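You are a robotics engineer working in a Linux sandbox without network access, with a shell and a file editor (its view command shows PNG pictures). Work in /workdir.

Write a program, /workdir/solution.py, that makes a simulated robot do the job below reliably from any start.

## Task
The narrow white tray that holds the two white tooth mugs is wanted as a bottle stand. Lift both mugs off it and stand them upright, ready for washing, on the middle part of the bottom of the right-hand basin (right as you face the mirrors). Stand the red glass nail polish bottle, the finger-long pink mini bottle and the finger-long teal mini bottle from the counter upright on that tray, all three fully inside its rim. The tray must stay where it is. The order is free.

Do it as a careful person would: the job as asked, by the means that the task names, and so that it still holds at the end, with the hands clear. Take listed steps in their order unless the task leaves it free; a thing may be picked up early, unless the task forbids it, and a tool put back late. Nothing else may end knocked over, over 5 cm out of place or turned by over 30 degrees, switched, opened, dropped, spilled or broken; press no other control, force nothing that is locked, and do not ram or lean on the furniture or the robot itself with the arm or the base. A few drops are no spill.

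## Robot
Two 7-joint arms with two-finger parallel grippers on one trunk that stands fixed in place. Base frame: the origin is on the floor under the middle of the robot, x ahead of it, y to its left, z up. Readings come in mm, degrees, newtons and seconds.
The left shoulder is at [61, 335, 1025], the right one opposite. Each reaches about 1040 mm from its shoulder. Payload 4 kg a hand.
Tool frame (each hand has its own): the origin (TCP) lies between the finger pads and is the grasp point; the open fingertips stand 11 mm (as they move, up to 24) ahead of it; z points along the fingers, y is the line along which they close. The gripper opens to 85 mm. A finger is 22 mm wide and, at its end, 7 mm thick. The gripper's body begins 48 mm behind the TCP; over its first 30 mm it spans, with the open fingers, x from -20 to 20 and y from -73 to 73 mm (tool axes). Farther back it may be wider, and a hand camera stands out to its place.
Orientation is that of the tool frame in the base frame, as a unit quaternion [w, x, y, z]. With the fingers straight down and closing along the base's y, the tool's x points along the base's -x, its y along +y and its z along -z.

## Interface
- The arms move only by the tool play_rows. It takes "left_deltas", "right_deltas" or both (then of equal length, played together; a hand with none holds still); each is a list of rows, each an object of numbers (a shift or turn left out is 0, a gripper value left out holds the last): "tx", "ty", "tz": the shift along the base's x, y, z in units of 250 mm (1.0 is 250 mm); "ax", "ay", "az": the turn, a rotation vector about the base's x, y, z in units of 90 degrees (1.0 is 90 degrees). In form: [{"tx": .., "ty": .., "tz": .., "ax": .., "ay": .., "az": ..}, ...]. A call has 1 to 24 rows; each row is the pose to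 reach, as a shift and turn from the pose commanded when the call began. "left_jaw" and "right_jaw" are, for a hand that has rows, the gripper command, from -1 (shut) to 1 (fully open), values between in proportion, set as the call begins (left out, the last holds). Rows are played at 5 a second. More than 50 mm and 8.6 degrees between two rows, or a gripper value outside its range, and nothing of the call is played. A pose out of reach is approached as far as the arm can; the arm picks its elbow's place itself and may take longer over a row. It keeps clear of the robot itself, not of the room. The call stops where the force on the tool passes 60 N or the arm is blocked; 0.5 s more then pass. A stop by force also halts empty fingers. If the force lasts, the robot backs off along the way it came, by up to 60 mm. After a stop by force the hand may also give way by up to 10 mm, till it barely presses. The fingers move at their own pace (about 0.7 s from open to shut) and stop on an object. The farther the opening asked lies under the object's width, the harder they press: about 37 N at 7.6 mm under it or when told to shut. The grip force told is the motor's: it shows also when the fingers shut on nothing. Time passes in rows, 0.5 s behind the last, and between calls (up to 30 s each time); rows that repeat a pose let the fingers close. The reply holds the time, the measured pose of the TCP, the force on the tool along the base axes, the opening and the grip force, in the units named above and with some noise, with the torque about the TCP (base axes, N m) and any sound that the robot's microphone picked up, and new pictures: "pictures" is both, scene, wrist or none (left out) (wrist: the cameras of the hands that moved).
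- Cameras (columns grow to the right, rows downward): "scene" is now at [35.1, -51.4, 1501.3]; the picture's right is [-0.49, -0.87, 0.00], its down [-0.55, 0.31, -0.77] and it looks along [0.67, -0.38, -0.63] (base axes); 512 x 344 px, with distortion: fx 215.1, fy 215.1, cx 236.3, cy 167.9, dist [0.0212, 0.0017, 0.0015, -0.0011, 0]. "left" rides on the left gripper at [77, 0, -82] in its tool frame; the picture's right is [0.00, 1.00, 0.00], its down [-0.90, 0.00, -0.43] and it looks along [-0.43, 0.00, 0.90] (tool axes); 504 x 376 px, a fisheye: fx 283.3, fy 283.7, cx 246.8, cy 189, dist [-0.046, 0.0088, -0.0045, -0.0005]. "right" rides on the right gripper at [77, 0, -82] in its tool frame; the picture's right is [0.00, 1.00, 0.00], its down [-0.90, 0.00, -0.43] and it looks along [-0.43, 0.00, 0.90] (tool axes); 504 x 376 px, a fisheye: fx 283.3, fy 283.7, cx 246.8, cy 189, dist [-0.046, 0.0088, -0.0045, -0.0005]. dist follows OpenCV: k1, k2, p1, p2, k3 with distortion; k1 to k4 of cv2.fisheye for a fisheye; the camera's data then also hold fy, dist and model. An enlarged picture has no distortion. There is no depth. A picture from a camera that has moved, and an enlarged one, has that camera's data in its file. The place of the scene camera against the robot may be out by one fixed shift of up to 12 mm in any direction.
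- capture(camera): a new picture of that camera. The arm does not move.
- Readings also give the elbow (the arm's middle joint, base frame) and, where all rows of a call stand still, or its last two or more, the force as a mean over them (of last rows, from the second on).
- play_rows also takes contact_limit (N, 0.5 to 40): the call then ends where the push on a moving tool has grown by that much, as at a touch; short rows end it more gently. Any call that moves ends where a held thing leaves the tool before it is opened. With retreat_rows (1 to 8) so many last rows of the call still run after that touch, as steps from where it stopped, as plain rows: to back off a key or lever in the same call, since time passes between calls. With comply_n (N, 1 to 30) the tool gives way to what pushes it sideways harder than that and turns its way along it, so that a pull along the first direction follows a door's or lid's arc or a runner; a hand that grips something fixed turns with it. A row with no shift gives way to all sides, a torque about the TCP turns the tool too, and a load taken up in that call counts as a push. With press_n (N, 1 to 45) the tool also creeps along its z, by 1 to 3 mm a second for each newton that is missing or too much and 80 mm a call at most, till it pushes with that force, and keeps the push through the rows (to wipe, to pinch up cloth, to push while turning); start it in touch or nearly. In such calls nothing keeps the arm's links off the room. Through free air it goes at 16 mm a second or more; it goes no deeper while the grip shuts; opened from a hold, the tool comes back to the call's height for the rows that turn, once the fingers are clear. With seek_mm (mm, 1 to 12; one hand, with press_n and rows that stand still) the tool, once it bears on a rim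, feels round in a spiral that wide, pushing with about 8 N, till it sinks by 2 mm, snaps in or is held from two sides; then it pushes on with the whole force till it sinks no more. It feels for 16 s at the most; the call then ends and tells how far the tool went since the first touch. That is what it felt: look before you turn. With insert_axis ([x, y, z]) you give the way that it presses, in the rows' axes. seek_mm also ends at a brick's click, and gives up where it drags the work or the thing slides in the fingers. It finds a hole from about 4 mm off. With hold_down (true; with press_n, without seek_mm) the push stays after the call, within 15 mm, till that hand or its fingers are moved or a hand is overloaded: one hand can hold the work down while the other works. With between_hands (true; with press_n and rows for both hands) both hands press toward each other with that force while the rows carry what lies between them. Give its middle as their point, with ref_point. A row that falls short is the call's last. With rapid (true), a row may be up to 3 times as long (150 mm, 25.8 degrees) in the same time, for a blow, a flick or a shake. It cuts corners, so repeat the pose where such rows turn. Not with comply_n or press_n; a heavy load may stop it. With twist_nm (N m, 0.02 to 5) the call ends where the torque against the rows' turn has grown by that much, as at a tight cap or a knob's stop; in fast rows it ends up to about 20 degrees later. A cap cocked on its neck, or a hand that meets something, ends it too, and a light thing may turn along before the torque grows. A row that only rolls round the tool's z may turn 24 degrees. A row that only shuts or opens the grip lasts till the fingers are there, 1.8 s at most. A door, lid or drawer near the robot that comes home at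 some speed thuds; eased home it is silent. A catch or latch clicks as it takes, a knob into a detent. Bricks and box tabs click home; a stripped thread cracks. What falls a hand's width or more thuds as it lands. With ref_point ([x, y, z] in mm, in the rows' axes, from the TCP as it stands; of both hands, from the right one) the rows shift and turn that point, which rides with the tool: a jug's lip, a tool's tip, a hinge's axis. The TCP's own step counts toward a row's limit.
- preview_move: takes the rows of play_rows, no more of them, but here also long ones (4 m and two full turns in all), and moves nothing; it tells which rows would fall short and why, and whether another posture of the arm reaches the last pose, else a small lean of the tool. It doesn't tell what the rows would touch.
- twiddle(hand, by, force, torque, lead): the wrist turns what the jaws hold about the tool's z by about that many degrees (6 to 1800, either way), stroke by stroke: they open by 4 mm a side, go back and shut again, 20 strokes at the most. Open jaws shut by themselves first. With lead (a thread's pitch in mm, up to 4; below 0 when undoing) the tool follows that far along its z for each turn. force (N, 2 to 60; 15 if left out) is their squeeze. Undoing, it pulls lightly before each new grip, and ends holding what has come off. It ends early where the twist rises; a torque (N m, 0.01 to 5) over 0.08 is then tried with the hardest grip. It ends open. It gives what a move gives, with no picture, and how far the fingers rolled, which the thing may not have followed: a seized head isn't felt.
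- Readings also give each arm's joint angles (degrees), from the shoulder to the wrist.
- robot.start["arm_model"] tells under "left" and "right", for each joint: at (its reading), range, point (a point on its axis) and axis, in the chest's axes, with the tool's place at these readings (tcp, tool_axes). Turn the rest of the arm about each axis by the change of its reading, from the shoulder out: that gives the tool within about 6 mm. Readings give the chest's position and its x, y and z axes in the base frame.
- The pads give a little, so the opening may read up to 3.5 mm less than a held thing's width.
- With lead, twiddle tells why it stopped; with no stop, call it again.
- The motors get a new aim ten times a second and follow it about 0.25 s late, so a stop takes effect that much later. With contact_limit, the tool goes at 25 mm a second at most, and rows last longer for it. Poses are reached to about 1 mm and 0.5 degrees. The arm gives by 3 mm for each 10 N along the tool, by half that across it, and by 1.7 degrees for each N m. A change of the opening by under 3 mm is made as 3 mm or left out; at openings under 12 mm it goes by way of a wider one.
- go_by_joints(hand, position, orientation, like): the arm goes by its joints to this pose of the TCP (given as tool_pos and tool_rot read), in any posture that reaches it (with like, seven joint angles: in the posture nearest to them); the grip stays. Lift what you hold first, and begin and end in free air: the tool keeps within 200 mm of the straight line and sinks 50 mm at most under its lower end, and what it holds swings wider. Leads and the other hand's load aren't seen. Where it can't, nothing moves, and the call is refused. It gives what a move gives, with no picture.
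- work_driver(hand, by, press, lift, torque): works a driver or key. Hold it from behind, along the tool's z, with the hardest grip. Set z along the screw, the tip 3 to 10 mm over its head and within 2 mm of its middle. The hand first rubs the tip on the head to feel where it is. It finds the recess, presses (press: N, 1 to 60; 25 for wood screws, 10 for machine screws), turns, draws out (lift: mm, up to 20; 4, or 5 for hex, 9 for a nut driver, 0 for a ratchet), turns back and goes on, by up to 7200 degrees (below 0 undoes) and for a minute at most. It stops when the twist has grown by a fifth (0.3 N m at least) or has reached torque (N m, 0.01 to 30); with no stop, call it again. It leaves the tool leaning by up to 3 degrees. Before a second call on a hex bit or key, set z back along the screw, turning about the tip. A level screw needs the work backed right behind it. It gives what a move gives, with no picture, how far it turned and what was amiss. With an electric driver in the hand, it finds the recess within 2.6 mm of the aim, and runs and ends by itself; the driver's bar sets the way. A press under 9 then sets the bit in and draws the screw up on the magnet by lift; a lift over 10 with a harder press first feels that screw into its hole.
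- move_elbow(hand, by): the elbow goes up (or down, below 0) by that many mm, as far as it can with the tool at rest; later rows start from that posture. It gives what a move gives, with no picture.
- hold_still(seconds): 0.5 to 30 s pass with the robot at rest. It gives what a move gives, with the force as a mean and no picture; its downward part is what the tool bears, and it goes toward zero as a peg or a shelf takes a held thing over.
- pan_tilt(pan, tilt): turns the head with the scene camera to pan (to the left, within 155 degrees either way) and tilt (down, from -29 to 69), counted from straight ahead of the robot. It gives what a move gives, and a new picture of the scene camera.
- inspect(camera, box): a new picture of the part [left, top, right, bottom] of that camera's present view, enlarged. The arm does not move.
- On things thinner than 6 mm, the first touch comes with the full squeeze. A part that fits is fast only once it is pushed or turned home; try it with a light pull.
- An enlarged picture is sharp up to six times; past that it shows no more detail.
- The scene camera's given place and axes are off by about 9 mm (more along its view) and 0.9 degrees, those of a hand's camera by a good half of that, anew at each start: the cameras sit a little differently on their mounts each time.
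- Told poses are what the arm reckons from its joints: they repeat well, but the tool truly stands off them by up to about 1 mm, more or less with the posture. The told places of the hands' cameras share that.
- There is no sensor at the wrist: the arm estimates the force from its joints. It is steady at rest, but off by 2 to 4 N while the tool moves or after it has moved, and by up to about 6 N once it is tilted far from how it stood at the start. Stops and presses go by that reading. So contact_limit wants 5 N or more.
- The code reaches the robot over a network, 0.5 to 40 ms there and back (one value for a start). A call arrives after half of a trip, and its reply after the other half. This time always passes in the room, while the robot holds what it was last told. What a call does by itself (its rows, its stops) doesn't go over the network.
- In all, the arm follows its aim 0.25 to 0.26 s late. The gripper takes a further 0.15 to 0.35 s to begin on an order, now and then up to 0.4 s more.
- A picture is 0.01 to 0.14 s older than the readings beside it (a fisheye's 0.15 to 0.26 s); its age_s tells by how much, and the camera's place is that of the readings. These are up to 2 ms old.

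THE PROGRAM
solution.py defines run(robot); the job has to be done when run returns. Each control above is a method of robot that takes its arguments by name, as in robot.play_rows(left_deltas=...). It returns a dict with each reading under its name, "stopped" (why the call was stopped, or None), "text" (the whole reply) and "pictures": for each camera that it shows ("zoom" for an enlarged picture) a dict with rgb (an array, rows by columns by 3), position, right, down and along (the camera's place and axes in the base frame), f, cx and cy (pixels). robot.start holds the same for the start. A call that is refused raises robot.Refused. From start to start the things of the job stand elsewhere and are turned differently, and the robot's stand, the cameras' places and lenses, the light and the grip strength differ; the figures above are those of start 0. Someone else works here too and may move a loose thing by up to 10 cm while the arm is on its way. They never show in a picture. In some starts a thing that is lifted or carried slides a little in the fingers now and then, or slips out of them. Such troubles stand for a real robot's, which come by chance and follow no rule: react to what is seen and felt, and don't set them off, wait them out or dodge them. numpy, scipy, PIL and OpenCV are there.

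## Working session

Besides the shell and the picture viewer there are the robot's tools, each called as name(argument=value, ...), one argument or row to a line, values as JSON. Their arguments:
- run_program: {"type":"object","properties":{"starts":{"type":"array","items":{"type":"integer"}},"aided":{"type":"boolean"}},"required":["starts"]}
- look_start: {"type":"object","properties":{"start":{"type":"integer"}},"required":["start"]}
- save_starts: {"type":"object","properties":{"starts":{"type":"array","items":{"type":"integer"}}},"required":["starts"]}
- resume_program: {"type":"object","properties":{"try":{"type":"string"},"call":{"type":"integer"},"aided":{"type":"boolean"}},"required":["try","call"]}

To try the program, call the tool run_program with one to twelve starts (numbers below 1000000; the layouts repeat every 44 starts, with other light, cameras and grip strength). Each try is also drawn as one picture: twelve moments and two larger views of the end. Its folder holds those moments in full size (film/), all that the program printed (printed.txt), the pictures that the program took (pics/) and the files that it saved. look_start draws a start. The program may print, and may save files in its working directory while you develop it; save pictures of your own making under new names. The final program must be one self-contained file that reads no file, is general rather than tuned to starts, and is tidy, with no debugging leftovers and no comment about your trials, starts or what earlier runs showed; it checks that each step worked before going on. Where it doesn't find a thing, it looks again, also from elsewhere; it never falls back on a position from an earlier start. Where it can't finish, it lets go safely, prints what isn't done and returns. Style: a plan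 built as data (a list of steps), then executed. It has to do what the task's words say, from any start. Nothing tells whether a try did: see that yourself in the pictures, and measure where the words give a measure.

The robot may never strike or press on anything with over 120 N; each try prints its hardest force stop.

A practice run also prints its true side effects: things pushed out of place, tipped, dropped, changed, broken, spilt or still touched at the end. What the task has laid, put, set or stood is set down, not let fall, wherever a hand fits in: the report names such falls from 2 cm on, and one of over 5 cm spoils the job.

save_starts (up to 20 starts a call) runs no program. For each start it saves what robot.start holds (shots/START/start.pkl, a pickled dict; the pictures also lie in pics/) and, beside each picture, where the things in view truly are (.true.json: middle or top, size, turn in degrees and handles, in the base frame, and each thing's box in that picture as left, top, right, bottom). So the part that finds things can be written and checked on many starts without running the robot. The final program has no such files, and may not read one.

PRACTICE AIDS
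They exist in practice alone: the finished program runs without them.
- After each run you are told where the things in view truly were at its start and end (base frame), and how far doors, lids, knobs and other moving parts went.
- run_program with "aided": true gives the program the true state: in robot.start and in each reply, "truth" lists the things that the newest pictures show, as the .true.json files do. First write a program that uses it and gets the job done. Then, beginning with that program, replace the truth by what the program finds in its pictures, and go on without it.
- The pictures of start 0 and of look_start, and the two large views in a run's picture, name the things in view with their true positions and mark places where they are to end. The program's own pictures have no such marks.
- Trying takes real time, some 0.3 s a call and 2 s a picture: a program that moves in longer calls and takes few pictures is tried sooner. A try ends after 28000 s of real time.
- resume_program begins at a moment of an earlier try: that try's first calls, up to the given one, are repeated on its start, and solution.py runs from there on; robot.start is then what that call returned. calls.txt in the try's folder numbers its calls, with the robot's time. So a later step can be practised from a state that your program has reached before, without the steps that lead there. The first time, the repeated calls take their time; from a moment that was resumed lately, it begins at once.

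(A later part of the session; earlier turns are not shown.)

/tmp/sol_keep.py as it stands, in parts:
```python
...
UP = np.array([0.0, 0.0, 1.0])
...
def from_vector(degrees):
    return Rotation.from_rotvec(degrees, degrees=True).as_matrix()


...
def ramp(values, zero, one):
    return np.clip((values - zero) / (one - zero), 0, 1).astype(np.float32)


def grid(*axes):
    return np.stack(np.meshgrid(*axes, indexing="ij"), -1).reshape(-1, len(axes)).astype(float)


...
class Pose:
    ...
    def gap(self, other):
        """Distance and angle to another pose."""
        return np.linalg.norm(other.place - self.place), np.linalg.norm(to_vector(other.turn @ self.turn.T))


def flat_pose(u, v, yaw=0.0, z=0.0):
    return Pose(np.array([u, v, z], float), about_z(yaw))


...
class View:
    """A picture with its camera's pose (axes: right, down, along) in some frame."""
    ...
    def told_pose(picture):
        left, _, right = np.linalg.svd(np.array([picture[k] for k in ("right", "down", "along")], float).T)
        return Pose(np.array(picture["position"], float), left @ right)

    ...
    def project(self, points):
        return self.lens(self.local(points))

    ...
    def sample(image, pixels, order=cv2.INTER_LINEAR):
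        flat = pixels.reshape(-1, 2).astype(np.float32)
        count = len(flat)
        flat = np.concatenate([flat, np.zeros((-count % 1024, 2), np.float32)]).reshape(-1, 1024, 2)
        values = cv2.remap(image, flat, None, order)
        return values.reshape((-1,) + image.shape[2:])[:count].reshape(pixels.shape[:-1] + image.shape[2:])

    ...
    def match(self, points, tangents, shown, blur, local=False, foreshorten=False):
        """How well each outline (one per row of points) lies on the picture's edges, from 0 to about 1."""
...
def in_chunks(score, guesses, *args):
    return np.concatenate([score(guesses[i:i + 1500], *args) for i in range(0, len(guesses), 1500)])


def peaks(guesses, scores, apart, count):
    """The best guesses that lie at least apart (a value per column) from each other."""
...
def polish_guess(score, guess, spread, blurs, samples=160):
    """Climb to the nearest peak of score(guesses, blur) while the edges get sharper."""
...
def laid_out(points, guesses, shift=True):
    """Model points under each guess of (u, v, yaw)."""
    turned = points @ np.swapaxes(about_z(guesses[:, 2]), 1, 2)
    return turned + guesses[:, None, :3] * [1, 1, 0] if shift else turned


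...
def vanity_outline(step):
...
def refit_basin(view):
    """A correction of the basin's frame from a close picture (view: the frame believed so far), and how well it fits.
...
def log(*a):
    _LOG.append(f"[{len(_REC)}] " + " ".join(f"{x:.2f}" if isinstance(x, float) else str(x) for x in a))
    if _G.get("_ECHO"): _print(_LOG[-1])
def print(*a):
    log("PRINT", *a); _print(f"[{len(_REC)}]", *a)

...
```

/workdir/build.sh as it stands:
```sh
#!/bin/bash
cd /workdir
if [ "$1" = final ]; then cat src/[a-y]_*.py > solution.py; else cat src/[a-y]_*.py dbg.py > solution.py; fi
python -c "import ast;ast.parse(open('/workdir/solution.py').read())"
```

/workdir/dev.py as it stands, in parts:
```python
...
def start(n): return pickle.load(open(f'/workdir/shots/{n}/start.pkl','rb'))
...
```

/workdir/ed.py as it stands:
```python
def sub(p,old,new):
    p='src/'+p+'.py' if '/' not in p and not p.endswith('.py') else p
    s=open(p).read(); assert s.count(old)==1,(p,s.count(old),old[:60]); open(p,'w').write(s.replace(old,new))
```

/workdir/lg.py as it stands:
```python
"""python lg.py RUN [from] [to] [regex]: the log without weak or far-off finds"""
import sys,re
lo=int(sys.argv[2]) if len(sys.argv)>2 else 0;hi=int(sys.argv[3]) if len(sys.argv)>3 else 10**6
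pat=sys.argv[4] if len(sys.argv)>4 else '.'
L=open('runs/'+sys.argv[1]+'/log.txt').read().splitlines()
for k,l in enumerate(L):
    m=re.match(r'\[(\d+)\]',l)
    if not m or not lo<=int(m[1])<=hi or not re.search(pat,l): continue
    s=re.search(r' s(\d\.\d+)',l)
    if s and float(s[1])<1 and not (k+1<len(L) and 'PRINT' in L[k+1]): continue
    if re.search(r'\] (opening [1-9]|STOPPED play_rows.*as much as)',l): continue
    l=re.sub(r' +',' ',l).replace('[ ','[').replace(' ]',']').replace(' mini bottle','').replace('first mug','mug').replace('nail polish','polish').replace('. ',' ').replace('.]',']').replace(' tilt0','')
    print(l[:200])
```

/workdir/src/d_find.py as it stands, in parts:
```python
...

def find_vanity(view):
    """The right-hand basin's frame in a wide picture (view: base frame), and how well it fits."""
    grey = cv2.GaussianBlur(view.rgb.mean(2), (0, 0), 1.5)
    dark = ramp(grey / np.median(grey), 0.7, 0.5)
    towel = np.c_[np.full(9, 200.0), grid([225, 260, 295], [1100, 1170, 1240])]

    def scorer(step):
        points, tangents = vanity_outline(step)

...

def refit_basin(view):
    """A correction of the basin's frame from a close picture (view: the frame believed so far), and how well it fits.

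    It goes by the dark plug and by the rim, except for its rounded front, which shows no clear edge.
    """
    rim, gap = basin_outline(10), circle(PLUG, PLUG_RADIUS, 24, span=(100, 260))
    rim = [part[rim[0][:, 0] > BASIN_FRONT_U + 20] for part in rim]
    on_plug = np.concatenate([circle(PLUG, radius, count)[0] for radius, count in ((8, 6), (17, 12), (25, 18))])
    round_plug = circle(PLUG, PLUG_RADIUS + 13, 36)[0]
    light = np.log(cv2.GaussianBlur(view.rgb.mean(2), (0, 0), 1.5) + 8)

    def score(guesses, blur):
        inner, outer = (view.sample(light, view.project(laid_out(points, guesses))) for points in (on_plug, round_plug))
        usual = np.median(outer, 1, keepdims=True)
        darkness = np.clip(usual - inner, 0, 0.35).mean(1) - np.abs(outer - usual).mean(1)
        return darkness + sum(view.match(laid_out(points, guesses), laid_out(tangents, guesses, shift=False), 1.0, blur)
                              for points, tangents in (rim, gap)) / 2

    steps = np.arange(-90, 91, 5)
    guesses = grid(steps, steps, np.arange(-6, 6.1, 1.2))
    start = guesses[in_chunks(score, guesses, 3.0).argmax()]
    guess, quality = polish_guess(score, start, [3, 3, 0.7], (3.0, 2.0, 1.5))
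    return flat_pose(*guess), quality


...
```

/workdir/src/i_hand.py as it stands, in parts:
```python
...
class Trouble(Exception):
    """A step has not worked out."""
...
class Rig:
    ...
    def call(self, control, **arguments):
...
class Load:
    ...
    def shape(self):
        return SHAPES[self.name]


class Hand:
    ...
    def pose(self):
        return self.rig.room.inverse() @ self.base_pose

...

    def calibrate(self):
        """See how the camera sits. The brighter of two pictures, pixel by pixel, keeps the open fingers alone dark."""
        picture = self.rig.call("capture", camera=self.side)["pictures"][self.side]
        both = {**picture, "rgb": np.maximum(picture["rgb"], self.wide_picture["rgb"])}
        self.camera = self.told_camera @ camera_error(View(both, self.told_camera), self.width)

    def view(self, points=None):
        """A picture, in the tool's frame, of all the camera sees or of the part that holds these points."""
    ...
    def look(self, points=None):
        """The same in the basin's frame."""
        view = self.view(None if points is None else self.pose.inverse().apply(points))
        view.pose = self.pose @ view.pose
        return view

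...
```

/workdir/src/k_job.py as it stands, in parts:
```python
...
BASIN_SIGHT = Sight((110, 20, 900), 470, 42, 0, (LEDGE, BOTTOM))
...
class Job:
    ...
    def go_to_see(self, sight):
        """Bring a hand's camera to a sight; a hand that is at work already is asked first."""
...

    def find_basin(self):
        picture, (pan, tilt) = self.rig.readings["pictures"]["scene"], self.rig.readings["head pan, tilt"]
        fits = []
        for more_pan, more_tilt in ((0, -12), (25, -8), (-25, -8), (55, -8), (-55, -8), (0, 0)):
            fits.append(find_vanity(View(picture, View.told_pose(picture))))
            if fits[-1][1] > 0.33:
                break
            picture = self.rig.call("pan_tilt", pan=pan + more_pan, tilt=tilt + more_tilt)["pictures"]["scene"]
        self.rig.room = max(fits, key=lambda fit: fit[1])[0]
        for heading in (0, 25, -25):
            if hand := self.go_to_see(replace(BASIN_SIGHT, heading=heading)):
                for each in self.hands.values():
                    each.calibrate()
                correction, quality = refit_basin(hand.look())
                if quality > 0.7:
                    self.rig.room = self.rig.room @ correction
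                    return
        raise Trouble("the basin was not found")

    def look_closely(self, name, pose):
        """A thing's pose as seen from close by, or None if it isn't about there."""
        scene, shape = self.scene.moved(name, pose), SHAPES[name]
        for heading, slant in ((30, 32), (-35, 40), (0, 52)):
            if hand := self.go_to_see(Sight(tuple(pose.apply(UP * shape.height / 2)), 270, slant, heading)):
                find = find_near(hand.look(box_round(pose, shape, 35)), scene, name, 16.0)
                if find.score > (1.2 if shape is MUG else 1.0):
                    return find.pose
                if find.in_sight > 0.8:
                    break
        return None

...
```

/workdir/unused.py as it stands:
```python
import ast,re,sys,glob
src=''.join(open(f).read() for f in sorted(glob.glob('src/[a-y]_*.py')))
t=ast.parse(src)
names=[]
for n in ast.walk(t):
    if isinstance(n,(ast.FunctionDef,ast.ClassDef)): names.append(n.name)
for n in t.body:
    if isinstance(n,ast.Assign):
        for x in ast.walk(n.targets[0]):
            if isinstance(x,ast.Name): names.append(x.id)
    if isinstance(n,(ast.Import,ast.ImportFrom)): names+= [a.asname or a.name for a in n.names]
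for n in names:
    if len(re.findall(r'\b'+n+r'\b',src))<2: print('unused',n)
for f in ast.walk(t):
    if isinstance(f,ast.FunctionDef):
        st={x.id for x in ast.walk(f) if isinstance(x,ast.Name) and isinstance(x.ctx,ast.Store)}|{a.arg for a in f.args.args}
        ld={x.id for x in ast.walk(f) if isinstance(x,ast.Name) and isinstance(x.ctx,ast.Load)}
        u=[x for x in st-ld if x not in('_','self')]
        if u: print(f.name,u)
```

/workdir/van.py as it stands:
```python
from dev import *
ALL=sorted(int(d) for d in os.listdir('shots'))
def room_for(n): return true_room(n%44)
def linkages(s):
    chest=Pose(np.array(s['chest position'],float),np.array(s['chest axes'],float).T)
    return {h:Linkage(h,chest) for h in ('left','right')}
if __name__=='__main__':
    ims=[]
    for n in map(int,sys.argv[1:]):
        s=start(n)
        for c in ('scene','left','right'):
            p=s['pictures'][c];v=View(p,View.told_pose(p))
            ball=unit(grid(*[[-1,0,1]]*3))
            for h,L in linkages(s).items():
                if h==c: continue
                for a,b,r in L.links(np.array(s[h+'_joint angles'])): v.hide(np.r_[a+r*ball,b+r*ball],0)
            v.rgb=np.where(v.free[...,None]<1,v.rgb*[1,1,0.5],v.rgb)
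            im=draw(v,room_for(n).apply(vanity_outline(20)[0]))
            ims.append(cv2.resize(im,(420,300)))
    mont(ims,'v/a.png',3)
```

View /workdir/v/a.png

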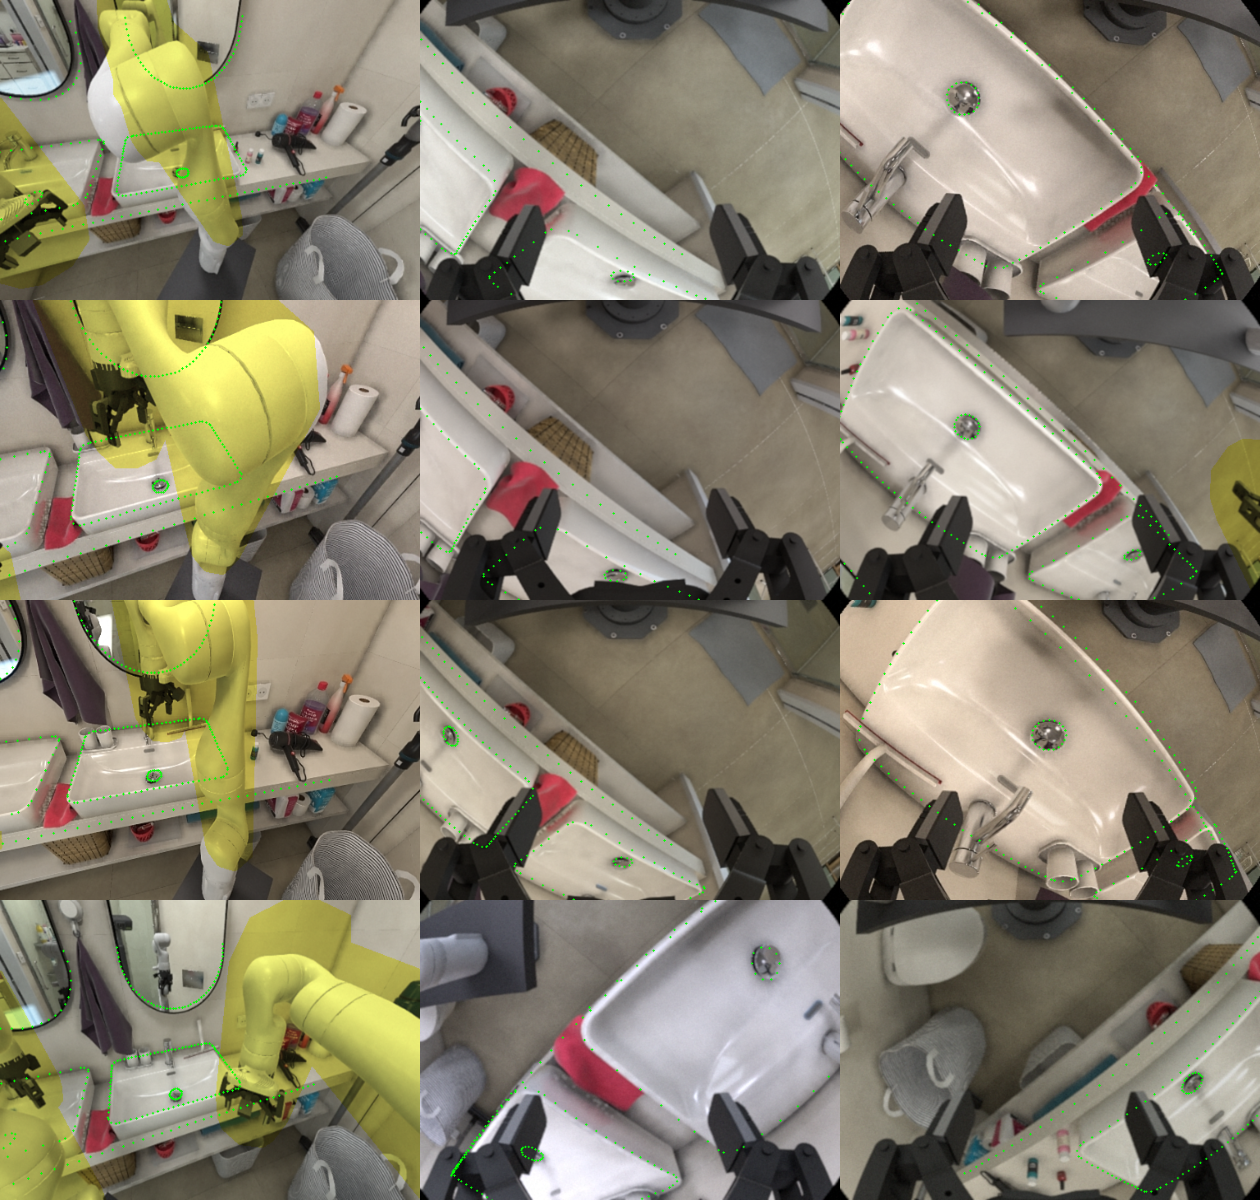

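```bash
cd /workdir && export OMP_NUM_THREADS=1 OPENBLAS_NUM_THREADS=1 && cat > van2.py <<'E'
from van import *
RAG=np.c_[grid([-70,-30,10],[330,360]),np.full(6,820.)]
def find_vanity2(views):
    reds=[ramp(np.log((v.rgb[...,0]+8)/(v.rgb[...,1:].max(2)+8)),0.3,0.6) for v in views]
    def scorer(step):
        points,tangents=vanity_outline(step)
        def parts(guesses,blur):
            placed,along,rag=laid_out(points,guesses),laid_out(tangents,guesses,shift=False),laid_out(RAG,guesses)
            return np.array([v.match(placed,along,1.0,blur) for v in views]),np.array([v.sample(r,v.project(rag)).mean(1) for v,r in zip(views,reds)])
        def score(guesses,blur):
            m,r=parts(guesses,blur)
            return m.mean(0)+0.2*r.mean(0)
        score.parts=parts
        return score
    guesses = grid(np.arange(0, 1000, 18), np.arange(-900, 901, 18), np.arange(-44, 45, 4))
    distance = np.hypot(guesses[:, 0], guesses[:, 1])
    guesses = guesses[(distance > 480) & (distance < 950)]
    guesses[:, 2] += np.degrees(np.arctan2(guesses[:, 1], guesses[:, 0]))
    fine = scorer(20)
    fits = [polish_guess(fine, guess, [10, 10, 2], (4.0, 3.0, 2.5),80)
            for guess in peaks(guesses, in_chunks(scorer(60), guesses, 5.0), [70, 70, 10], 8)]
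    return fits,fine
if __name__=='__main__':
  for n in ALL[int(sys.argv[1])::2]:
    s=start(n);t=time.time()
    views=[View(p,View.told_pose(p)) for p in (s['pictures'][c] for c in ('scene','left','right'))]
    fits,fine=find_vanity2(views);T=room_for(n)
    gaps=[flat_pose(*g).gap(T) for g,q in fits]
    good=[(q,g,e) for (g,q),e in zip(fits,gaps) if e[0]<60 and e[1]<5]; bad=[(q,g,e) for (g,q),e in zip(fits,gaps) if not(e[0]<60 and e[1]<5)]
    q,g,e=max(good,key=lambda x:x[0]) if good else (0,fits[0][0],gaps[0]); b=max(bad,key=lambda x:x[0])
    m,r=fine.parts(g[None],2.5)
    print(f"{q-b[0]:.2f} {n:4d} L{n%44:2d} good {q:.2f} err {e[0]:.0f} {e[1]:.1f} bad {b[0]:.2f} at {b[2][0]:.0f} {b[2][1]:.0f}",m.ravel(),r.ravel(),f"{time.time()-t:.0f}s",flush=True)
E
(python van2.py 0 > a.txt 2>&1 & python van2.py 1 > b.txt 2>&1; wait); sort -n a.txt b.txt | head -25; echo; sort -k7 -n a.txt b.txt | tail -4; sort -k5 -n a.txt b.txt | head -5;  sort -k10 -n a.txt b.txt | tail -3
```

```text
                                                                             ~~~^^^^^^^^^^^^^^^^^^^^^^^
                                                                             ~~~^^^^^^^^^^^^^^^^^^^^^^^
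    q,g,e=max(good,key=lambda x:x[0]) if good else (0,fits[0][0],gaps[0]); b=max(bad,key=lambda x:x[0])
    q,g,e=max(good,key=lambda x:x[0]) if good else (0,fits[0][0],gaps[0]); b=max(bad,key=lambda x:x[0])
  File "/workdir/van2.py", line 30, in <module>
  File "/workdir/van2.py", line 30, in <module>
Traceback (most recent call last):
Traceback (most recent call last):
ValueError: max() iterable argument is empty
ValueError: max() iterable argument is empty
0.12    3 L 3 good 0.56 err 17 0.8 bad 0.44 at 91 11 [0.7  0.29 0.29] [1.   0.66 0.33] 3s
0.13    5 L 5 good 0.57 err 10 1.1 bad 0.44 at 88 10 [0.52 0.37 0.39] [0.83 0.96 0.32] 3s
0.22    0 L 0 good 0.57 err 24 0.0 bad 0.35 at 681 2 [0.69 0.27 0.29] [0.97 0.83 0.43] 3s
0.22    1 L 1 good 0.61 err 10 0.3 bad 0.39 at 692 2 [0.54 0.46 0.43] [0.96 0.67 0.33] 3s
0.22    4 L 4 good 0.52 err 30 0.1 bad 0.30 at 680 6 [0.55 0.21 0.39] [1.   0.43 0.63] 3s
0.28    2 L 2 good 0.57 err 15 0.7 bad 0.29 at 698 4 [0.6  0.22 0.43] [1.   0.77 0.49] 3s

Traceback (most recent call last):
Traceback (most recent call last):
ValueError: max() iterable argument is empty
ValueError: max() iterable argument is empty
                                                                             ~~~^^^^^^^^^^^^^^^^^^^^^^^
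                                                                             ~~~^^^^^^^^^^^^^^^^^^^^^^^
    q,g,e=max(good,key=lambda x:x[0]) if good else (0,fits[0][0],gaps[0]); b=max(bad,key=lambda x:x[0])
    q,g,e=max(good,key=lambda x:x[0]) if good else (0,fits[0][0],gaps[0]); b=max(bad,key=lambda x:x[0])
  File "/workdir/van2.py", line 30, in <module>
Traceback (most recent call last):
ValueError: max() iterable argument is empty
ValueError: max() iterable argument is empty
```

```bash
cd /workdir && export OMP_NUM_THREADS=1 OPENBLAS_NUM_THREADS=1 && sed -i 's/if not(e\[0\]<60 and e\[1\]<5)\]/if e[0]>200 or e[1]>20] or [(0,0,(0,0))]/; s/\[70, 70, 10\], 8/[150, 150, 20], 6/' van2.py && (python van2.py 0 > a.txt 2>&1 & python van2.py 1 > b.txt 2>&1; wait); sed -i 's/L /L/' a.txt b.txt; sort -n a.txt b.txt | head -16; echo; sort -k7 -n a.txt b.txt | tail -4; echo; sort -k5 -n a.txt b.txt | head -5; echo; sort -k10 -n a.txt b.txt | tail -3;  sort -k8 -n a.txt b.txt | tail -3; cat a.txt b.txt | wc -l
```

```text
-0.20   18 L18 good 0.00 err 4 6.3 bad 0.20 at 667 3 [0.13 0.28 0.22] [0.   0.33 0.  ] 3s
0.09 1030 L18 good 0.33 err 4 2.3 bad 0.24 at 692 7 [0.33 0.4  0.16] [0.   0.48 0.  ] 3s
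0.10   13 L13 good 0.49 err 5 1.3 bad 0.39 at 696 2 [0.44 0.28 0.39] [0.83 1.   0.  ] 3s
0.12  233 L13 good 0.45 err 13 0.6 bad 0.33 at 711 0 [0.38 0.19 0.45] [0.81 0.81 0.  ] 2s
0.12 1157 L13 good 0.46 err 11 1.2 bad 0.33 at 685 4 [0.42 0.27 0.41] [0.85 0.46 0.  ] 3s
0.13 1011 L43 good 0.58 err 14 2.1 bad 0.45 at 684 2 [0.77 0.31 0.36] [1.   0.15 0.33] 3s
0.13 1289 L13 good 0.48 err 8 0.4 bad 0.35 at 685 3 [0.28 0.4  0.44] [0.64 1.   0.  ] 3s
0.14 1029 L17 good 0.52 err 7 1.7 bad 0.38 at 683 5 [0.46 0.33 0.42] [0.82 0.99 0.  ] 2s
0.14 1049 L37 good 0.50 err 30 0.4 bad 0.36 at 685 5 [0.36 0.22 0.42] [0.83 1.   0.62] 3s
0.14 1089 L33 good 0.38 err 8 0.9 bad 0.24 at 236 1 [0.34 0.29 0.33] [0.33 0.17 0.3 ] 3s
0.14 1333 L13 good 0.50 err 4 0.3 bad 0.37 at 591 4 [0.38 0.23 0.6 ] [0.83 0.67 0.  ] 3s
0.15   37 L37 good 0.49 err 15 2.0 bad 0.35 at 683 2 [0.44 0.35 0.39] [1.   0.29 0.22] 3s
0.15   42 L42 good 0.58 err 5 0.2 bad 0.43 at 683 3 [0.66 0.33 0.49] [1.   0.   0.33] 2s
0.15 1201 L13 good 0.51 err 2 1.3 bad 0.36 at 692 3 [0.34 0.47 0.32] [1.   0.99 0.  ] 3s
0.15 1245 L13 good 0.47 err 3 0.6 bad 0.32 at 700 2 [0.27 0.34 0.39] [1. 1. 0.] 3s
0.16   21 L21 good 0.59 err 23 0.5 bad 0.43 at 668 0 [0.7  0.25 0.41] [0.98 0.67 0.33] 3s

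0.16 1018 L6 good 0.56 err 31 1.8 bad 0.39 at 684 1 [0.62 0.3  0.35] [0.97 0.83 0.17] 3s
0.19 1006 L38 good 0.52 err 32 2.0 bad 0.33 at 686 4 [0.48 0.3  0.37] [0.97 0.5  0.64] 2s
0.26   16 L16 good 0.52 err 35 1.8 bad 0.26 at 174 31 [0.5  0.28 0.36] [0.83 0.82 0.44] 3s
0.21 1017 L5 good 0.48 err 39 1.9 bad 0.27 at 205 40 [0.37 0.25 0.32] [1.  1.  0.5] 3s

-0.20   18 L18 good 0.00 err 4 6.3 bad 0.20 at 667 3 [0.13 0.28 0.22] [0.   0.33 0.  ] 3s
0.09 1030 L18 good 0.33 err 4 2.3 bad 0.24 at 692 7 [0.33 0.4  0.16] [0.   0.48 0.  ] 3s
0.14 1089 L33 good 0.38 err 8 0.9 bad 0.24 at 236 1 [0.34 0.29 0.33] [0.33 0.17 0.3 ] 3s
0.22 1133 L33 good 0.43 err 6 0.3 bad 0.21 at 395 0 [0.37 0.37 0.28] [0.85 0.5  0.  ] 3s
0.18 1073 L17 good 0.44 err 23 1.9 bad 0.25 at 610 0 [0.46 0.18 0.32] [0.8  0.97 0.  ] 3s

0.21 1113 L13 good 0.63 err 10 0.1 bad 0.43 at 689 2 [0.49 0.51 0.54] [0.83 1.   0.  ] 3s
0.23   45 L1 good 0.66 err 2 0.1 bad 0.43 at 694 1 [0.75 0.36 0.51] [0.99 0.64 0.17] 2s
0.13 1011 L43 good 0.58 err 14 2.1 bad 0.45 at 684 2 [0.77 0.31 0.36] [1.   0.15 0.33] 3s
0.24 1031 L19 good 0.53 err 26 2.4 bad 0.29 at 659 2 [0.48 0.26 0.42] [1.   1.   0.15] 2s
0.27   11 L11 good 0.54 err 5 2.5 bad 0.26 at 575 1 [0.53 0.36 0.41] [0.65 0.72 0.17] 3s
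-0.20   18 L18 good 0.00 err 4 6.3 bad 0.20 at 667 3 [0.13 0.28 0.22] [0.   0.33 0.  ] 3s
108
```

```bash
cd /workdir && export OMP_NUM_THREADS=1 OPENBLAS_NUM_THREADS=1 && python - <<'E'
s=open('van2.py').read()
s=s.replace("placed,along,rag=laid_out(points,guesses),laid_out(tangents,guesses,shift=False),laid_out(RAG,guesses)","placed,along,rag,bare=laid_out(points,guesses),laid_out(tangents,guesses,shift=False),laid_out(RAG,guesses),laid_out(RAG*[1,-1,1],guesses)")
s=s.replace("v.sample(r,v.project(rag)).mean(1) for","(v.sample(r,v.project(rag))-v.sample(r,v.project(bare))).mean(1) for")
s=s.replace("return m.mean(0)+0.2*r.mean(0)","return np.average(m+0.2*r,0,[2,1,1])")
s=s.replace("[150, 150, 20], 6","[100, 100, 10], 10").replace("[10, 10, 2], (4.0, 3.0, 2.5),80","[15, 15, 3], (5.0, 3.5, 2.5),80")
open('van2.py','w').write(s)
E
(python van2.py 0 > a.txt 2>&1 & python van2.py 1 > b.txt 2>&1; wait); sed -i 's/L /L/' a.txt b.txt; sort -n a.txt b.txt | head -10; echo; sort -k7 -n a.txt b.txt | tail -4; echo; sort -k5 -n a.txt b.txt | head -5; echo; sort -k10 -n a.txt b.txt | tail -3;  sort -k8 -n a.txt b.txt | tail -3; python van.py 18 1030 1089
```

```text
0.07   18 L18 good 0.29 err 33 0.2 bad 0.22 at 300 0 [0.35 0.24 0.21] [0. 0. 0.] 3s
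0.08 1245 L13 good 0.47 err 6 0.8 bad 0.39 at 569 0 [0.3  0.34 0.35] [1. 1. 0.] 3s
0.10 1030 L18 good 0.33 err 4 2.6 bad 0.23 at 693 7 [0.35 0.38 0.16] [0.   0.45 0.  ] 3s
0.10 1465 L13 good 0.51 err 23 0.1 bad 0.40 at 575 1 [0.41 0.37 0.22] [0.99 0.83 0.3 ] 3s
0.11   13 L13 good 0.53 err 10 1.3 bad 0.42 at 595 3 [0.5  0.22 0.36] [0.83 1.   0.  ] 3s
0.14 1089 L33 good 0.39 err 13 0.0 bad 0.25 at 398 0 [0.4  0.22 0.31] [0.31 0.31 0.33] 3s
0.14 1289 L13 good 0.49 err 25 2.5 bad 0.35 at 597 3 [0.43 0.37 0.29] [0.67 1.   0.  ] 3s
0.15  233 L13 good 0.50 err 30 1.5 bad 0.34 at 603 0 [0.43 0.2  0.33] [0.93 0.69 0.49] 3s
0.16 1333 L13 good 0.54 err 19 0.2 bad 0.38 at 592 5 [0.48 0.21 0.42] [0.99 0.46 0.41] 3s
0.17 1069 L13 good 0.51 err 17 0.3 bad 0.33 at 566 0 [0.44 0.15 0.41] [1.   0.96 0.  ] 3s

0.27 1006 L38 good 0.58 err 37 1.1 bad 0.31 at 572 2 [0.52 0.25 0.36] [0.99 0.65 0.66] 3s
0.27 1049 L37 good 0.54 err 37 0.3 bad 0.28 at 692 4 [0.49 0.18 0.37] [1.   0.94 0.32] 3s
0.53   20 L20 good 0.53 err 39 0.4 bad 0.00 at 0 0 [0.45 0.22 0.38] [0.83 1.   0.46] 3s
0.22   22 L22 good 0.54 err 51 3.8 bad 0.32 at 570 6 [0.43 0.24 0.38] [0.99 0.81 0.64] 3s

0.07   18 L18 good 0.29 err 33 0.2 bad 0.22 at 300 0 [0.35 0.24 0.21] [0. 0. 0.] 3s
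0.10 1030 L18 good 0.33 err 4 2.6 bad 0.23 at 693 7 [0.35 0.38 0.16] [0.   0.45 0.  ] 3s
0.14 1089 L33 good 0.39 err 13 0.0 bad 0.25 at 398 0 [0.4  0.22 0.31] [0.31 0.31 0.33] 3s
0.23 1133 L33 good 0.46 err 5 0.5 bad 0.23 at 310 1 [0.39 0.35 0.27] [0.86 0.5  0.  ] 3s
0.08 1245 L13 good 0.47 err 6 0.8 bad 0.39 at 569 0 [0.3  0.34 0.35] [1. 1. 0.] 3s

0.27 1028 L16 good 0.70 err 10 0.0 bad 0.43 at 578 2 [0.73 0.34 0.42] [0.79 0.99 0.31] 3s
0.30   45 L1 good 0.73 err 1 0.4 bad 0.43 at 578 2 [0.77 0.35 0.49] [0.99 0.64 0.17] 3s
0.22 1004 L36 good 0.67 err 8 1.3 bad 0.45 at 579 2 [0.65 0.46 0.36] [0.78 0.97 0.29] 3s
0.29   14 L14 good 0.56 err 22 2.5 bad 0.27 at 580 2 [0.46 0.22 0.44] [1.   0.98 0.33] 3s
0.10 1030 L18 good 0.33 err 4 2.6 bad 0.23 at 693 7 [0.35 0.38 0.16] [0.   0.45 0.  ] 3s
0.22   22 L22 good 0.54 err 51 3.8 bad 0.32 at 570 6 [0.43 0.24 0.38] [0.99 0.81 0.64] 3s
```

View /workdir/v/a.png

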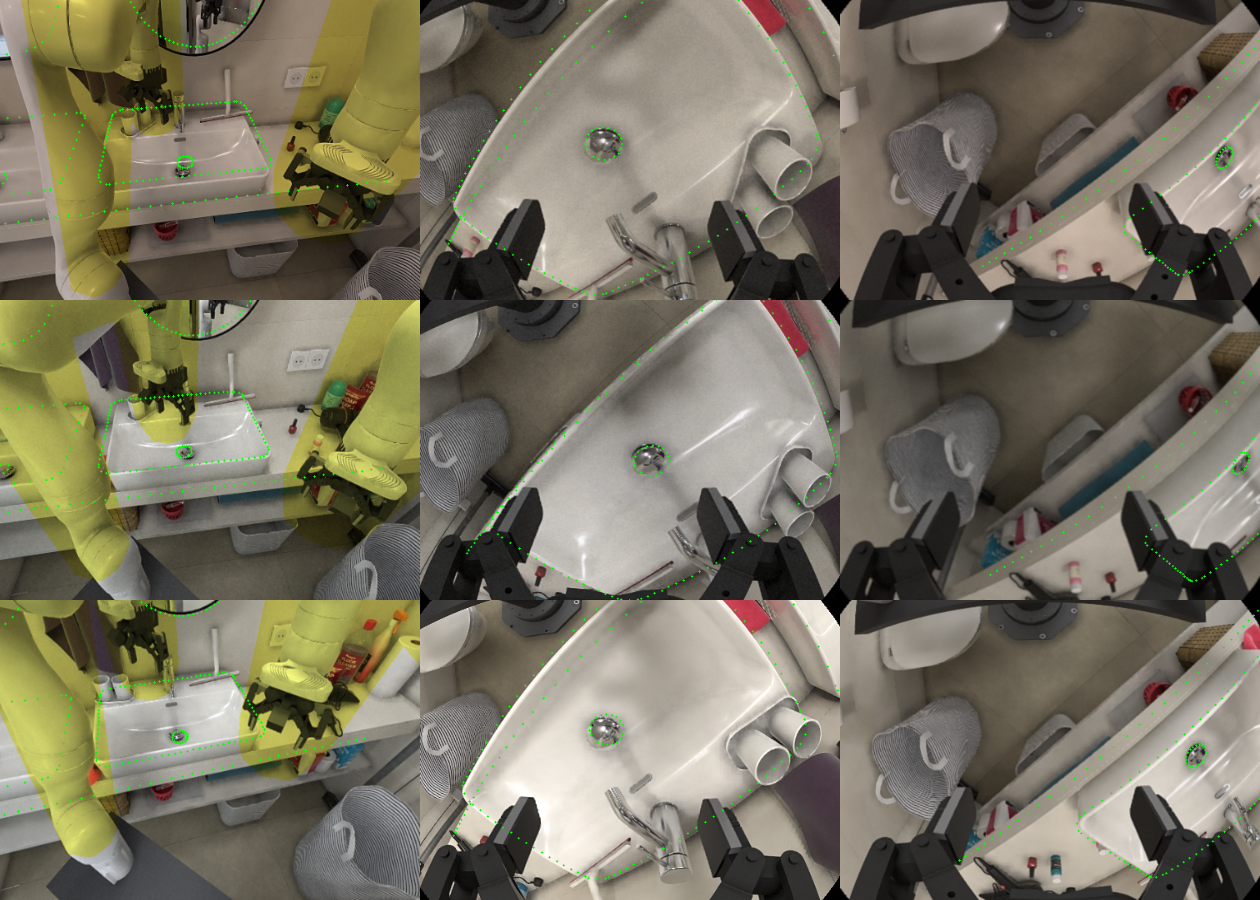

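```bash
cd /workdir && export OMP_NUM_THREADS=1 OPENBLAS_NUM_THREADS=1 && python - <<'E'
from ed import sub
s=open('src/d_find.py').read()
a=s.index('def find_vanity(view):'); b=s.index('def refit_basin')
new='''def find_vanity(pictures):
    """The right-hand basin's frame from wide pictures; the first one is fitted closely and the others back it up.

    The basins look alike, but only this one has the dark towel and the red rag on its left.
    """
    views = view, *others = [View(picture, View.told_pose(picture)) for picture in pictures]
    grey = cv2.GaussianBlur(view.rgb.mean(2), (0, 0), 1.5)
    dark = ramp(grey / np.median(grey), 0.7, 0.5)
    reds = [ramp((each.rgb[..., 0] + 8) / (each.rgb[..., 1:].max(2) + 8), 1.35, 1.8) for each in views]
    towel, rag = grid([200], [225, 260, 295], [1100, 1170, 1240]), grid([-70, -30, 10], [330, 360], [820])

    def colour_cues(guesses):
        left, right = (np.mean([each.sample(red, each.project(laid_out(rag * [1, side, 1], guesses)))
                                for each, red in zip(views, reds)], (0, 2)) for side in (1, -1))
        return 0.12 * view.sample(dark, view.project(laid_out(towel, guesses))).mean(1) + 0.3 * (left - right)

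    def scorer(step):
        points, tangents = vanity_outline(step)

        def score(guesses, blur):
            placed, along = laid_out(points, guesses), laid_out(tangents, guesses, shift=False)
            cues = colour_cues(guesses) + 0.7 * np.mean([each.match(placed, along, 1.0, 5.0) for each in others], 0)
            if guesses.shape[1] == 3:
                return view.match(placed, along, 1.0, blur) + cues
            placed = placed + guesses[:, None, 3:4] * UP
            turns = view.pose.turn @ from_vector(np.c_[guesses[:, 4:], np.zeros(len(guesses))])
            return (view.match((placed - view.pose.place) @ turns, along @ turns, 1.0, blur, local=True) + cues
                    - 0.003 * np.square(guesses[:, 3:] / [12, 0.6, 0.6]).sum(1))
        return score

    guesses = grid(np.arange(0, 1000, 18), np.arange(-900, 901, 18), np.arange(-44, 45, 4))
    distance = np.hypot(guesses[:, 0], guesses[:, 1])
    guesses = guesses[(distance > 480) & (distance < 950)]
    guesses[:, 2] += np.degrees(np.arctan2(guesses[:, 1], guesses[:, 0]))
    fine = scorer(20)
    fits = [polish_guess(fine, np.r_[guess, 0, 0, 0], [10, 10, 2, 8, 0.4, 0.4], (3.0, 2.0, 1.4, 1.0))
            for guess in peaks(guesses, in_chunks(scorer(50), guesses, 3.5), [70, 70, 10], 8)]
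    return flat_pose(*max(fits, key=lambda fit: fit[1])[0][:3])


'''
open('src/d_find.py','w').write(s[:a]+new+s[b:])
E
cat > van3.py <<'E'
from van import *
F=[];_p=polish_guess
import dev
def pg(*a,**k):
    r=_p(*a,**k);F.append(r);return r
dev.polish_guess=pg
for n in ALL[int(sys.argv[1])::2]:
    s=start(n);t=time.time();F.clear()
    room=find_vanity([s['pictures'][c] for c in ('scene','left','right')]);T=room_for(n);fits=F
    gaps=[flat_pose(*g[:3]).gap(T) for g,q in fits]
    bad=[(q,g,e) for (g,q),e in zip(fits,gaps) if e[0]>200 or e[1]>20] or [(0,0,(0,0))]
    q=max(q for g,q in fits);e=room.gap(T); b=max(bad,key=lambda x:x[0])
    print(f"{q-b[0]:.2f} {n:4d} L{n%44} good {q:.2f} err {e[0]:.0f} {e[1]:.1f} bad {b[0]:.2f} at {b[2][0]:.0f} {b[2][1]:.0f}",f"{time.time()-t:.0f}s",flush=True)
E
(python van3.py 0 > a.txt 2>&1 & python van3.py 1 > b.txt 2>&1; wait); sort -n a.txt b.txt | head -10; echo; sort -k7 -n a.txt b.txt | tail -4; echo; sort -k5 -n a.txt b.txt | head -5; echo; sort -k10 -n a.txt b.txt | tail -3;  sort -k8 -n a.txt b.txt | tail -3; grep -h refit runs/03*/log.txt | tr -d '[]' | awk '{print sqrt($3*$3+$4*$4), $6}' | sort -n | tail -6
```

```text
0.17  233 L13 good 0.79 err 9 0.5 bad 0.62 at 585 0 4s
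0.20   18 L18 good 0.58 err 19 0.9 bad 0.38 at 291 0 4s
0.26 1333 L13 good 0.95 err 13 0.3 bad 0.69 at 579 0 5s
0.33 1030 L18 good 0.72 err 3 0.6 bad 0.39 at 678 7 5s
0.34 1465 L13 good 0.99 err 11 0.7 bad 0.65 at 573 0 4s
0.35 1245 L13 good 0.95 err 5 0.9 bad 0.60 at 579 2 4s
0.35 1289 L13 good 0.95 err 5 0.3 bad 0.59 at 597 2 4s
0.36   13 L13 good 0.99 err 6 0.4 bad 0.63 at 596 3 4s
0.36 1089 L33 good 0.77 err 6 0.4 bad 0.41 at 414 0 5s
0.37 1157 L13 good 0.83 err 7 1.0 bad 0.46 at 574 4 4s

0.70    1 L1 good 1.25 err 17 1.1 bad 0.54 at 598 6 4s
0.20   18 L18 good 0.58 err 19 0.9 bad 0.38 at 291 0 4s
0.58   21 L21 good 1.18 err 21 1.1 bad 0.60 at 568 2 4s
0.95   26 L26 good 0.95 err 21 0.5 bad 0.00 at 0 0 4s

0.20   18 L18 good 0.58 err 19 0.9 bad 0.38 at 291 0 4s
0.33 1030 L18 good 0.72 err 3 0.6 bad 0.39 at 678 7 5s
0.36 1089 L33 good 0.77 err 6 0.4 bad 0.41 at 414 0 5s
0.17  233 L13 good 0.79 err 9 0.5 bad 0.62 at 585 0 4s
0.44 1133 L33 good 0.82 err 10 2.3 bad 0.39 at 396 1 5s

0.43    7 L7 good 1.07 err 5 0.8 bad 0.65 at 165 21 4s
0.54   45 L1 good 1.19 err 4 0.8 bad 0.65 at 597 3 4s
0.26 1333 L13 good 0.95 err 13 0.3 bad 0.69 at 579 0 5s
1.09    2 L2 good 1.09 err 8 1.9 bad 0.00 at 0 0 4s
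0.44 1133 L33 good 0.82 err 10 2.3 bad 0.39 at 396 1 5s
1.00   11 L11 good 1.00 err 6 2.4 bad 0.00 at 0 0 4s
24.7988 0.22
25.1372 1.36
25.5619 0.46
27.791 -0.49
28.5701 -0.22
111.939 0.34
```

```bash
cd /workdir && export OMP_NUM_THREADS=1 OPENBLAS_NUM_THREADS=1 && python - <<'E'
from ed import sub
s=open('src/k_job.py').read()
a=s.index('    def find_basin(self):'); b=s.index('    def look_closely')
new='''    def find_basin(self):
        """Fit the furniture to what all cameras show, then measure the basin from close by, till the two agree."""
        pictures = [self.rig.readings["pictures"][camera] for camera in ("scene", *self.hands)]
        pan, tilt = self.rig.readings["head pan, tilt"]
        for heading, more_pan in ((0, 0), (25, 30), (-25, -30), (0, 60), (25, -60), (-25, 0)):
            self.rig.room = find_vanity(pictures)
            if hand := self.go_to_see(replace(BASIN_SIGHT, heading=heading)):
                for each in self.hands.values():
                    pictures.append(each.capture())
                    each.calibrate(pictures[-1])
                correction, quality = refit_basin(hand.look())
                if quality > 0.7 and (self.rig.room @ correction).gap(find_vanity(pictures))[0] < 60:
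                    self.rig.room = self.rig.room @ correction
                    return
            pictures.insert(0, self.rig.call("pan_tilt", pan=pan + more_pan, tilt=tilt - 8)["pictures"]["scene"])
        raise Trouble("the basin was not found")

'''
open('src/k_job.py','w').write(s[:a]+new+s[b:])
sub('i_hand','''    def calibrate(self):
        """See how the camera sits. The brighter of two pictures, pixel by pixel, keeps the open fingers alone dark."""
        picture = self.rig.call("capture", camera=self.side)["pictures"][self.side]
''','''    def capture(self):
        return self.rig.call("capture", camera=self.side)["pictures"][self.side]

    def calibrate(self, picture):
        """See how the camera sits. The brighter of two pictures, pixel by pixel, keeps the open fingers alone dark."""
''')
sub('i_hand','''            picture = self.rig.call("capture", camera=self.side)["pictures"][self.side]
        else:''','''            picture = self.capture()
        else:''')
E
grep -n "vanity\|refit\|calibrate\|camera_error" dbg.py
```

```text
81:_wrap(_G, "find_vanity", lambda r, dt, *a: log("vanity", r[0].place, float(azimuth(r[0].turn[:, 0])), r[1]))
82:_wrap(_G, "refit_basin", lambda r, dt, view: (log("refit", r[0].place, float(azimuth(r[0].turn[:, 0])), r[1]), _mark(view, r[0], "basin")))
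83:_wrap(_G, "camera_error", lambda r, dt, *a: log("camera", r.place))
```

```bash
cd /workdir && sed -i '81s/.*/_wrap(_G, "find_vanity", lambda r, dt, *a: log("vanity", r.place, float(azimuth(r.turn[:, 0]))))/' dbg.py && ./build.sh && python unused.py; python lg.py 036_start193 85 110 | cut -c1-200;  python lg.py 036_start253 125 150 | cut -c1-200
```

```text
unused __matmul__
unused __call__
look_at_tray ['_step']
[88] stand mug [-26.1 -46.1 827] e0.70 c0.93 s1.94 ERR [2.2 0.9 0.5]
[92] tray [176.6 210.7 929] 85.99 0.73 ERR [1.5 1.6 0] yaw -2.2
[92] route right 0.7s [[-20.0, -450.0, 1050.0], [-20.0, -95.0, 1090.0], [81.0, 193.0, 1056.0]]
[92] route right 0.8s [[-20.0, 0.0, 1050.0], [-121.0, -381.0, 1034.0], [-121.0, -381.0, 944.0]]
[95] TAKE pink right sur0 t30u h170 c0.9 at[-62.5 -375 868] empty[32, -6, 56, -58, -6, 76] loaded[0, 0, 60, 44, -8, 138]
[97] PRINT the polish has been moved
[102] stand mug [27.9 -104.7 827] e0.74 c0.76 s2.04 ERR [0.1 3.6 0.5]
[102] stand mug [-27.2 -44.1 827] e0.80 c0.93 s2.23 ERR [1.1 2.9 0.5]
[108] stand polish [96 -317.2 813] e0.61 c0.95 s1.75 ERR [2.3 -1.3 0]
[108] stand polish [95.8 -317.4 813] e0.71 c0.96 s1.92 ERR [2.1 -1.5 0]
[108] stand pink [-63 -375.4 813] e0.64 c0.84 s1.71 ERR [1.4 0.5 0]
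[108] stand teal [76.9 -508.2 813] e0.71 c0.87 s1.85 ERR [2.2 -1.3 0]
[108] stand teal [77.1 -508.3 813] e0.68 c0.90 s1.83 ERR [2.4 -1.4 0]
[108] SURVEY 20s {'first ': [29.0, -106.0, 827.0, 0], 'second': [-27.0, -45.0, 827.0, 0], 'nail p': [96.0, -317.0, 813.0, 0], 'pink m': [-63.0, -375.0, 813.0, 0], 'teal m': [77.0, -508.0, 813.0, 0]}
[108] PLAN 7s [('nail p', 0.0, -7.0), ('pink m', -46.0, 10.0), ('teal m', 46.0, 10.0)]
[125] stand polish [190.6 211.1 929] e0.75 c0.89 s1.93 ERR [-4.1 -1.4 0]
[129] stand polish [193.8 213.1 929] e0.65 c0.88 s1.75 ERR [-1 0.5 0]
[129] tray [183.4 212.1 929] 82.94 0.65 ERR [-2.2 0.3 0] yaw -0.2
[131] TAKE pink left sur0 t0u h-90 c13.9 at[38.3 -314.6 868] empty[0, 0, 65, -90, 0, 85] loaded[0, 0, 22, -108, -62, 72]
[133] in sight 0.00 score 0.05 blended 
[135] in sight 0.50 score 0.68 blended ERR [-0.2 1 0]
[135] PRINT the pink isn't where it was expected
[143] stand mug [32.6 -104.8 827] e0.81 c0.89 s2.24 ERR [-2.2 1.8 0.5]
[143] stand mug [-27 -44.3 827] e0.83 c0.93 s2.30 ERR [-1.6 1 0.5]
[143] stand polish [189.7 212.4 929] e0.72 c0.92 s1.90 ERR [-5.1 -0.1 0]
[149] stand pink [38.5 -314.4 813] e0.78 c0.73 s1.84 ERR [1.9 0.1 0]
[149] stand teal [55.2 -481.4 813] e0.68 c0.86 s1.80 ERR [3.4 -0.7 0]
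[149] stand teal [54.9 -481.3 813] e0.70 c0.86 s1.82 ERR [3.2 -0.6 0]
```

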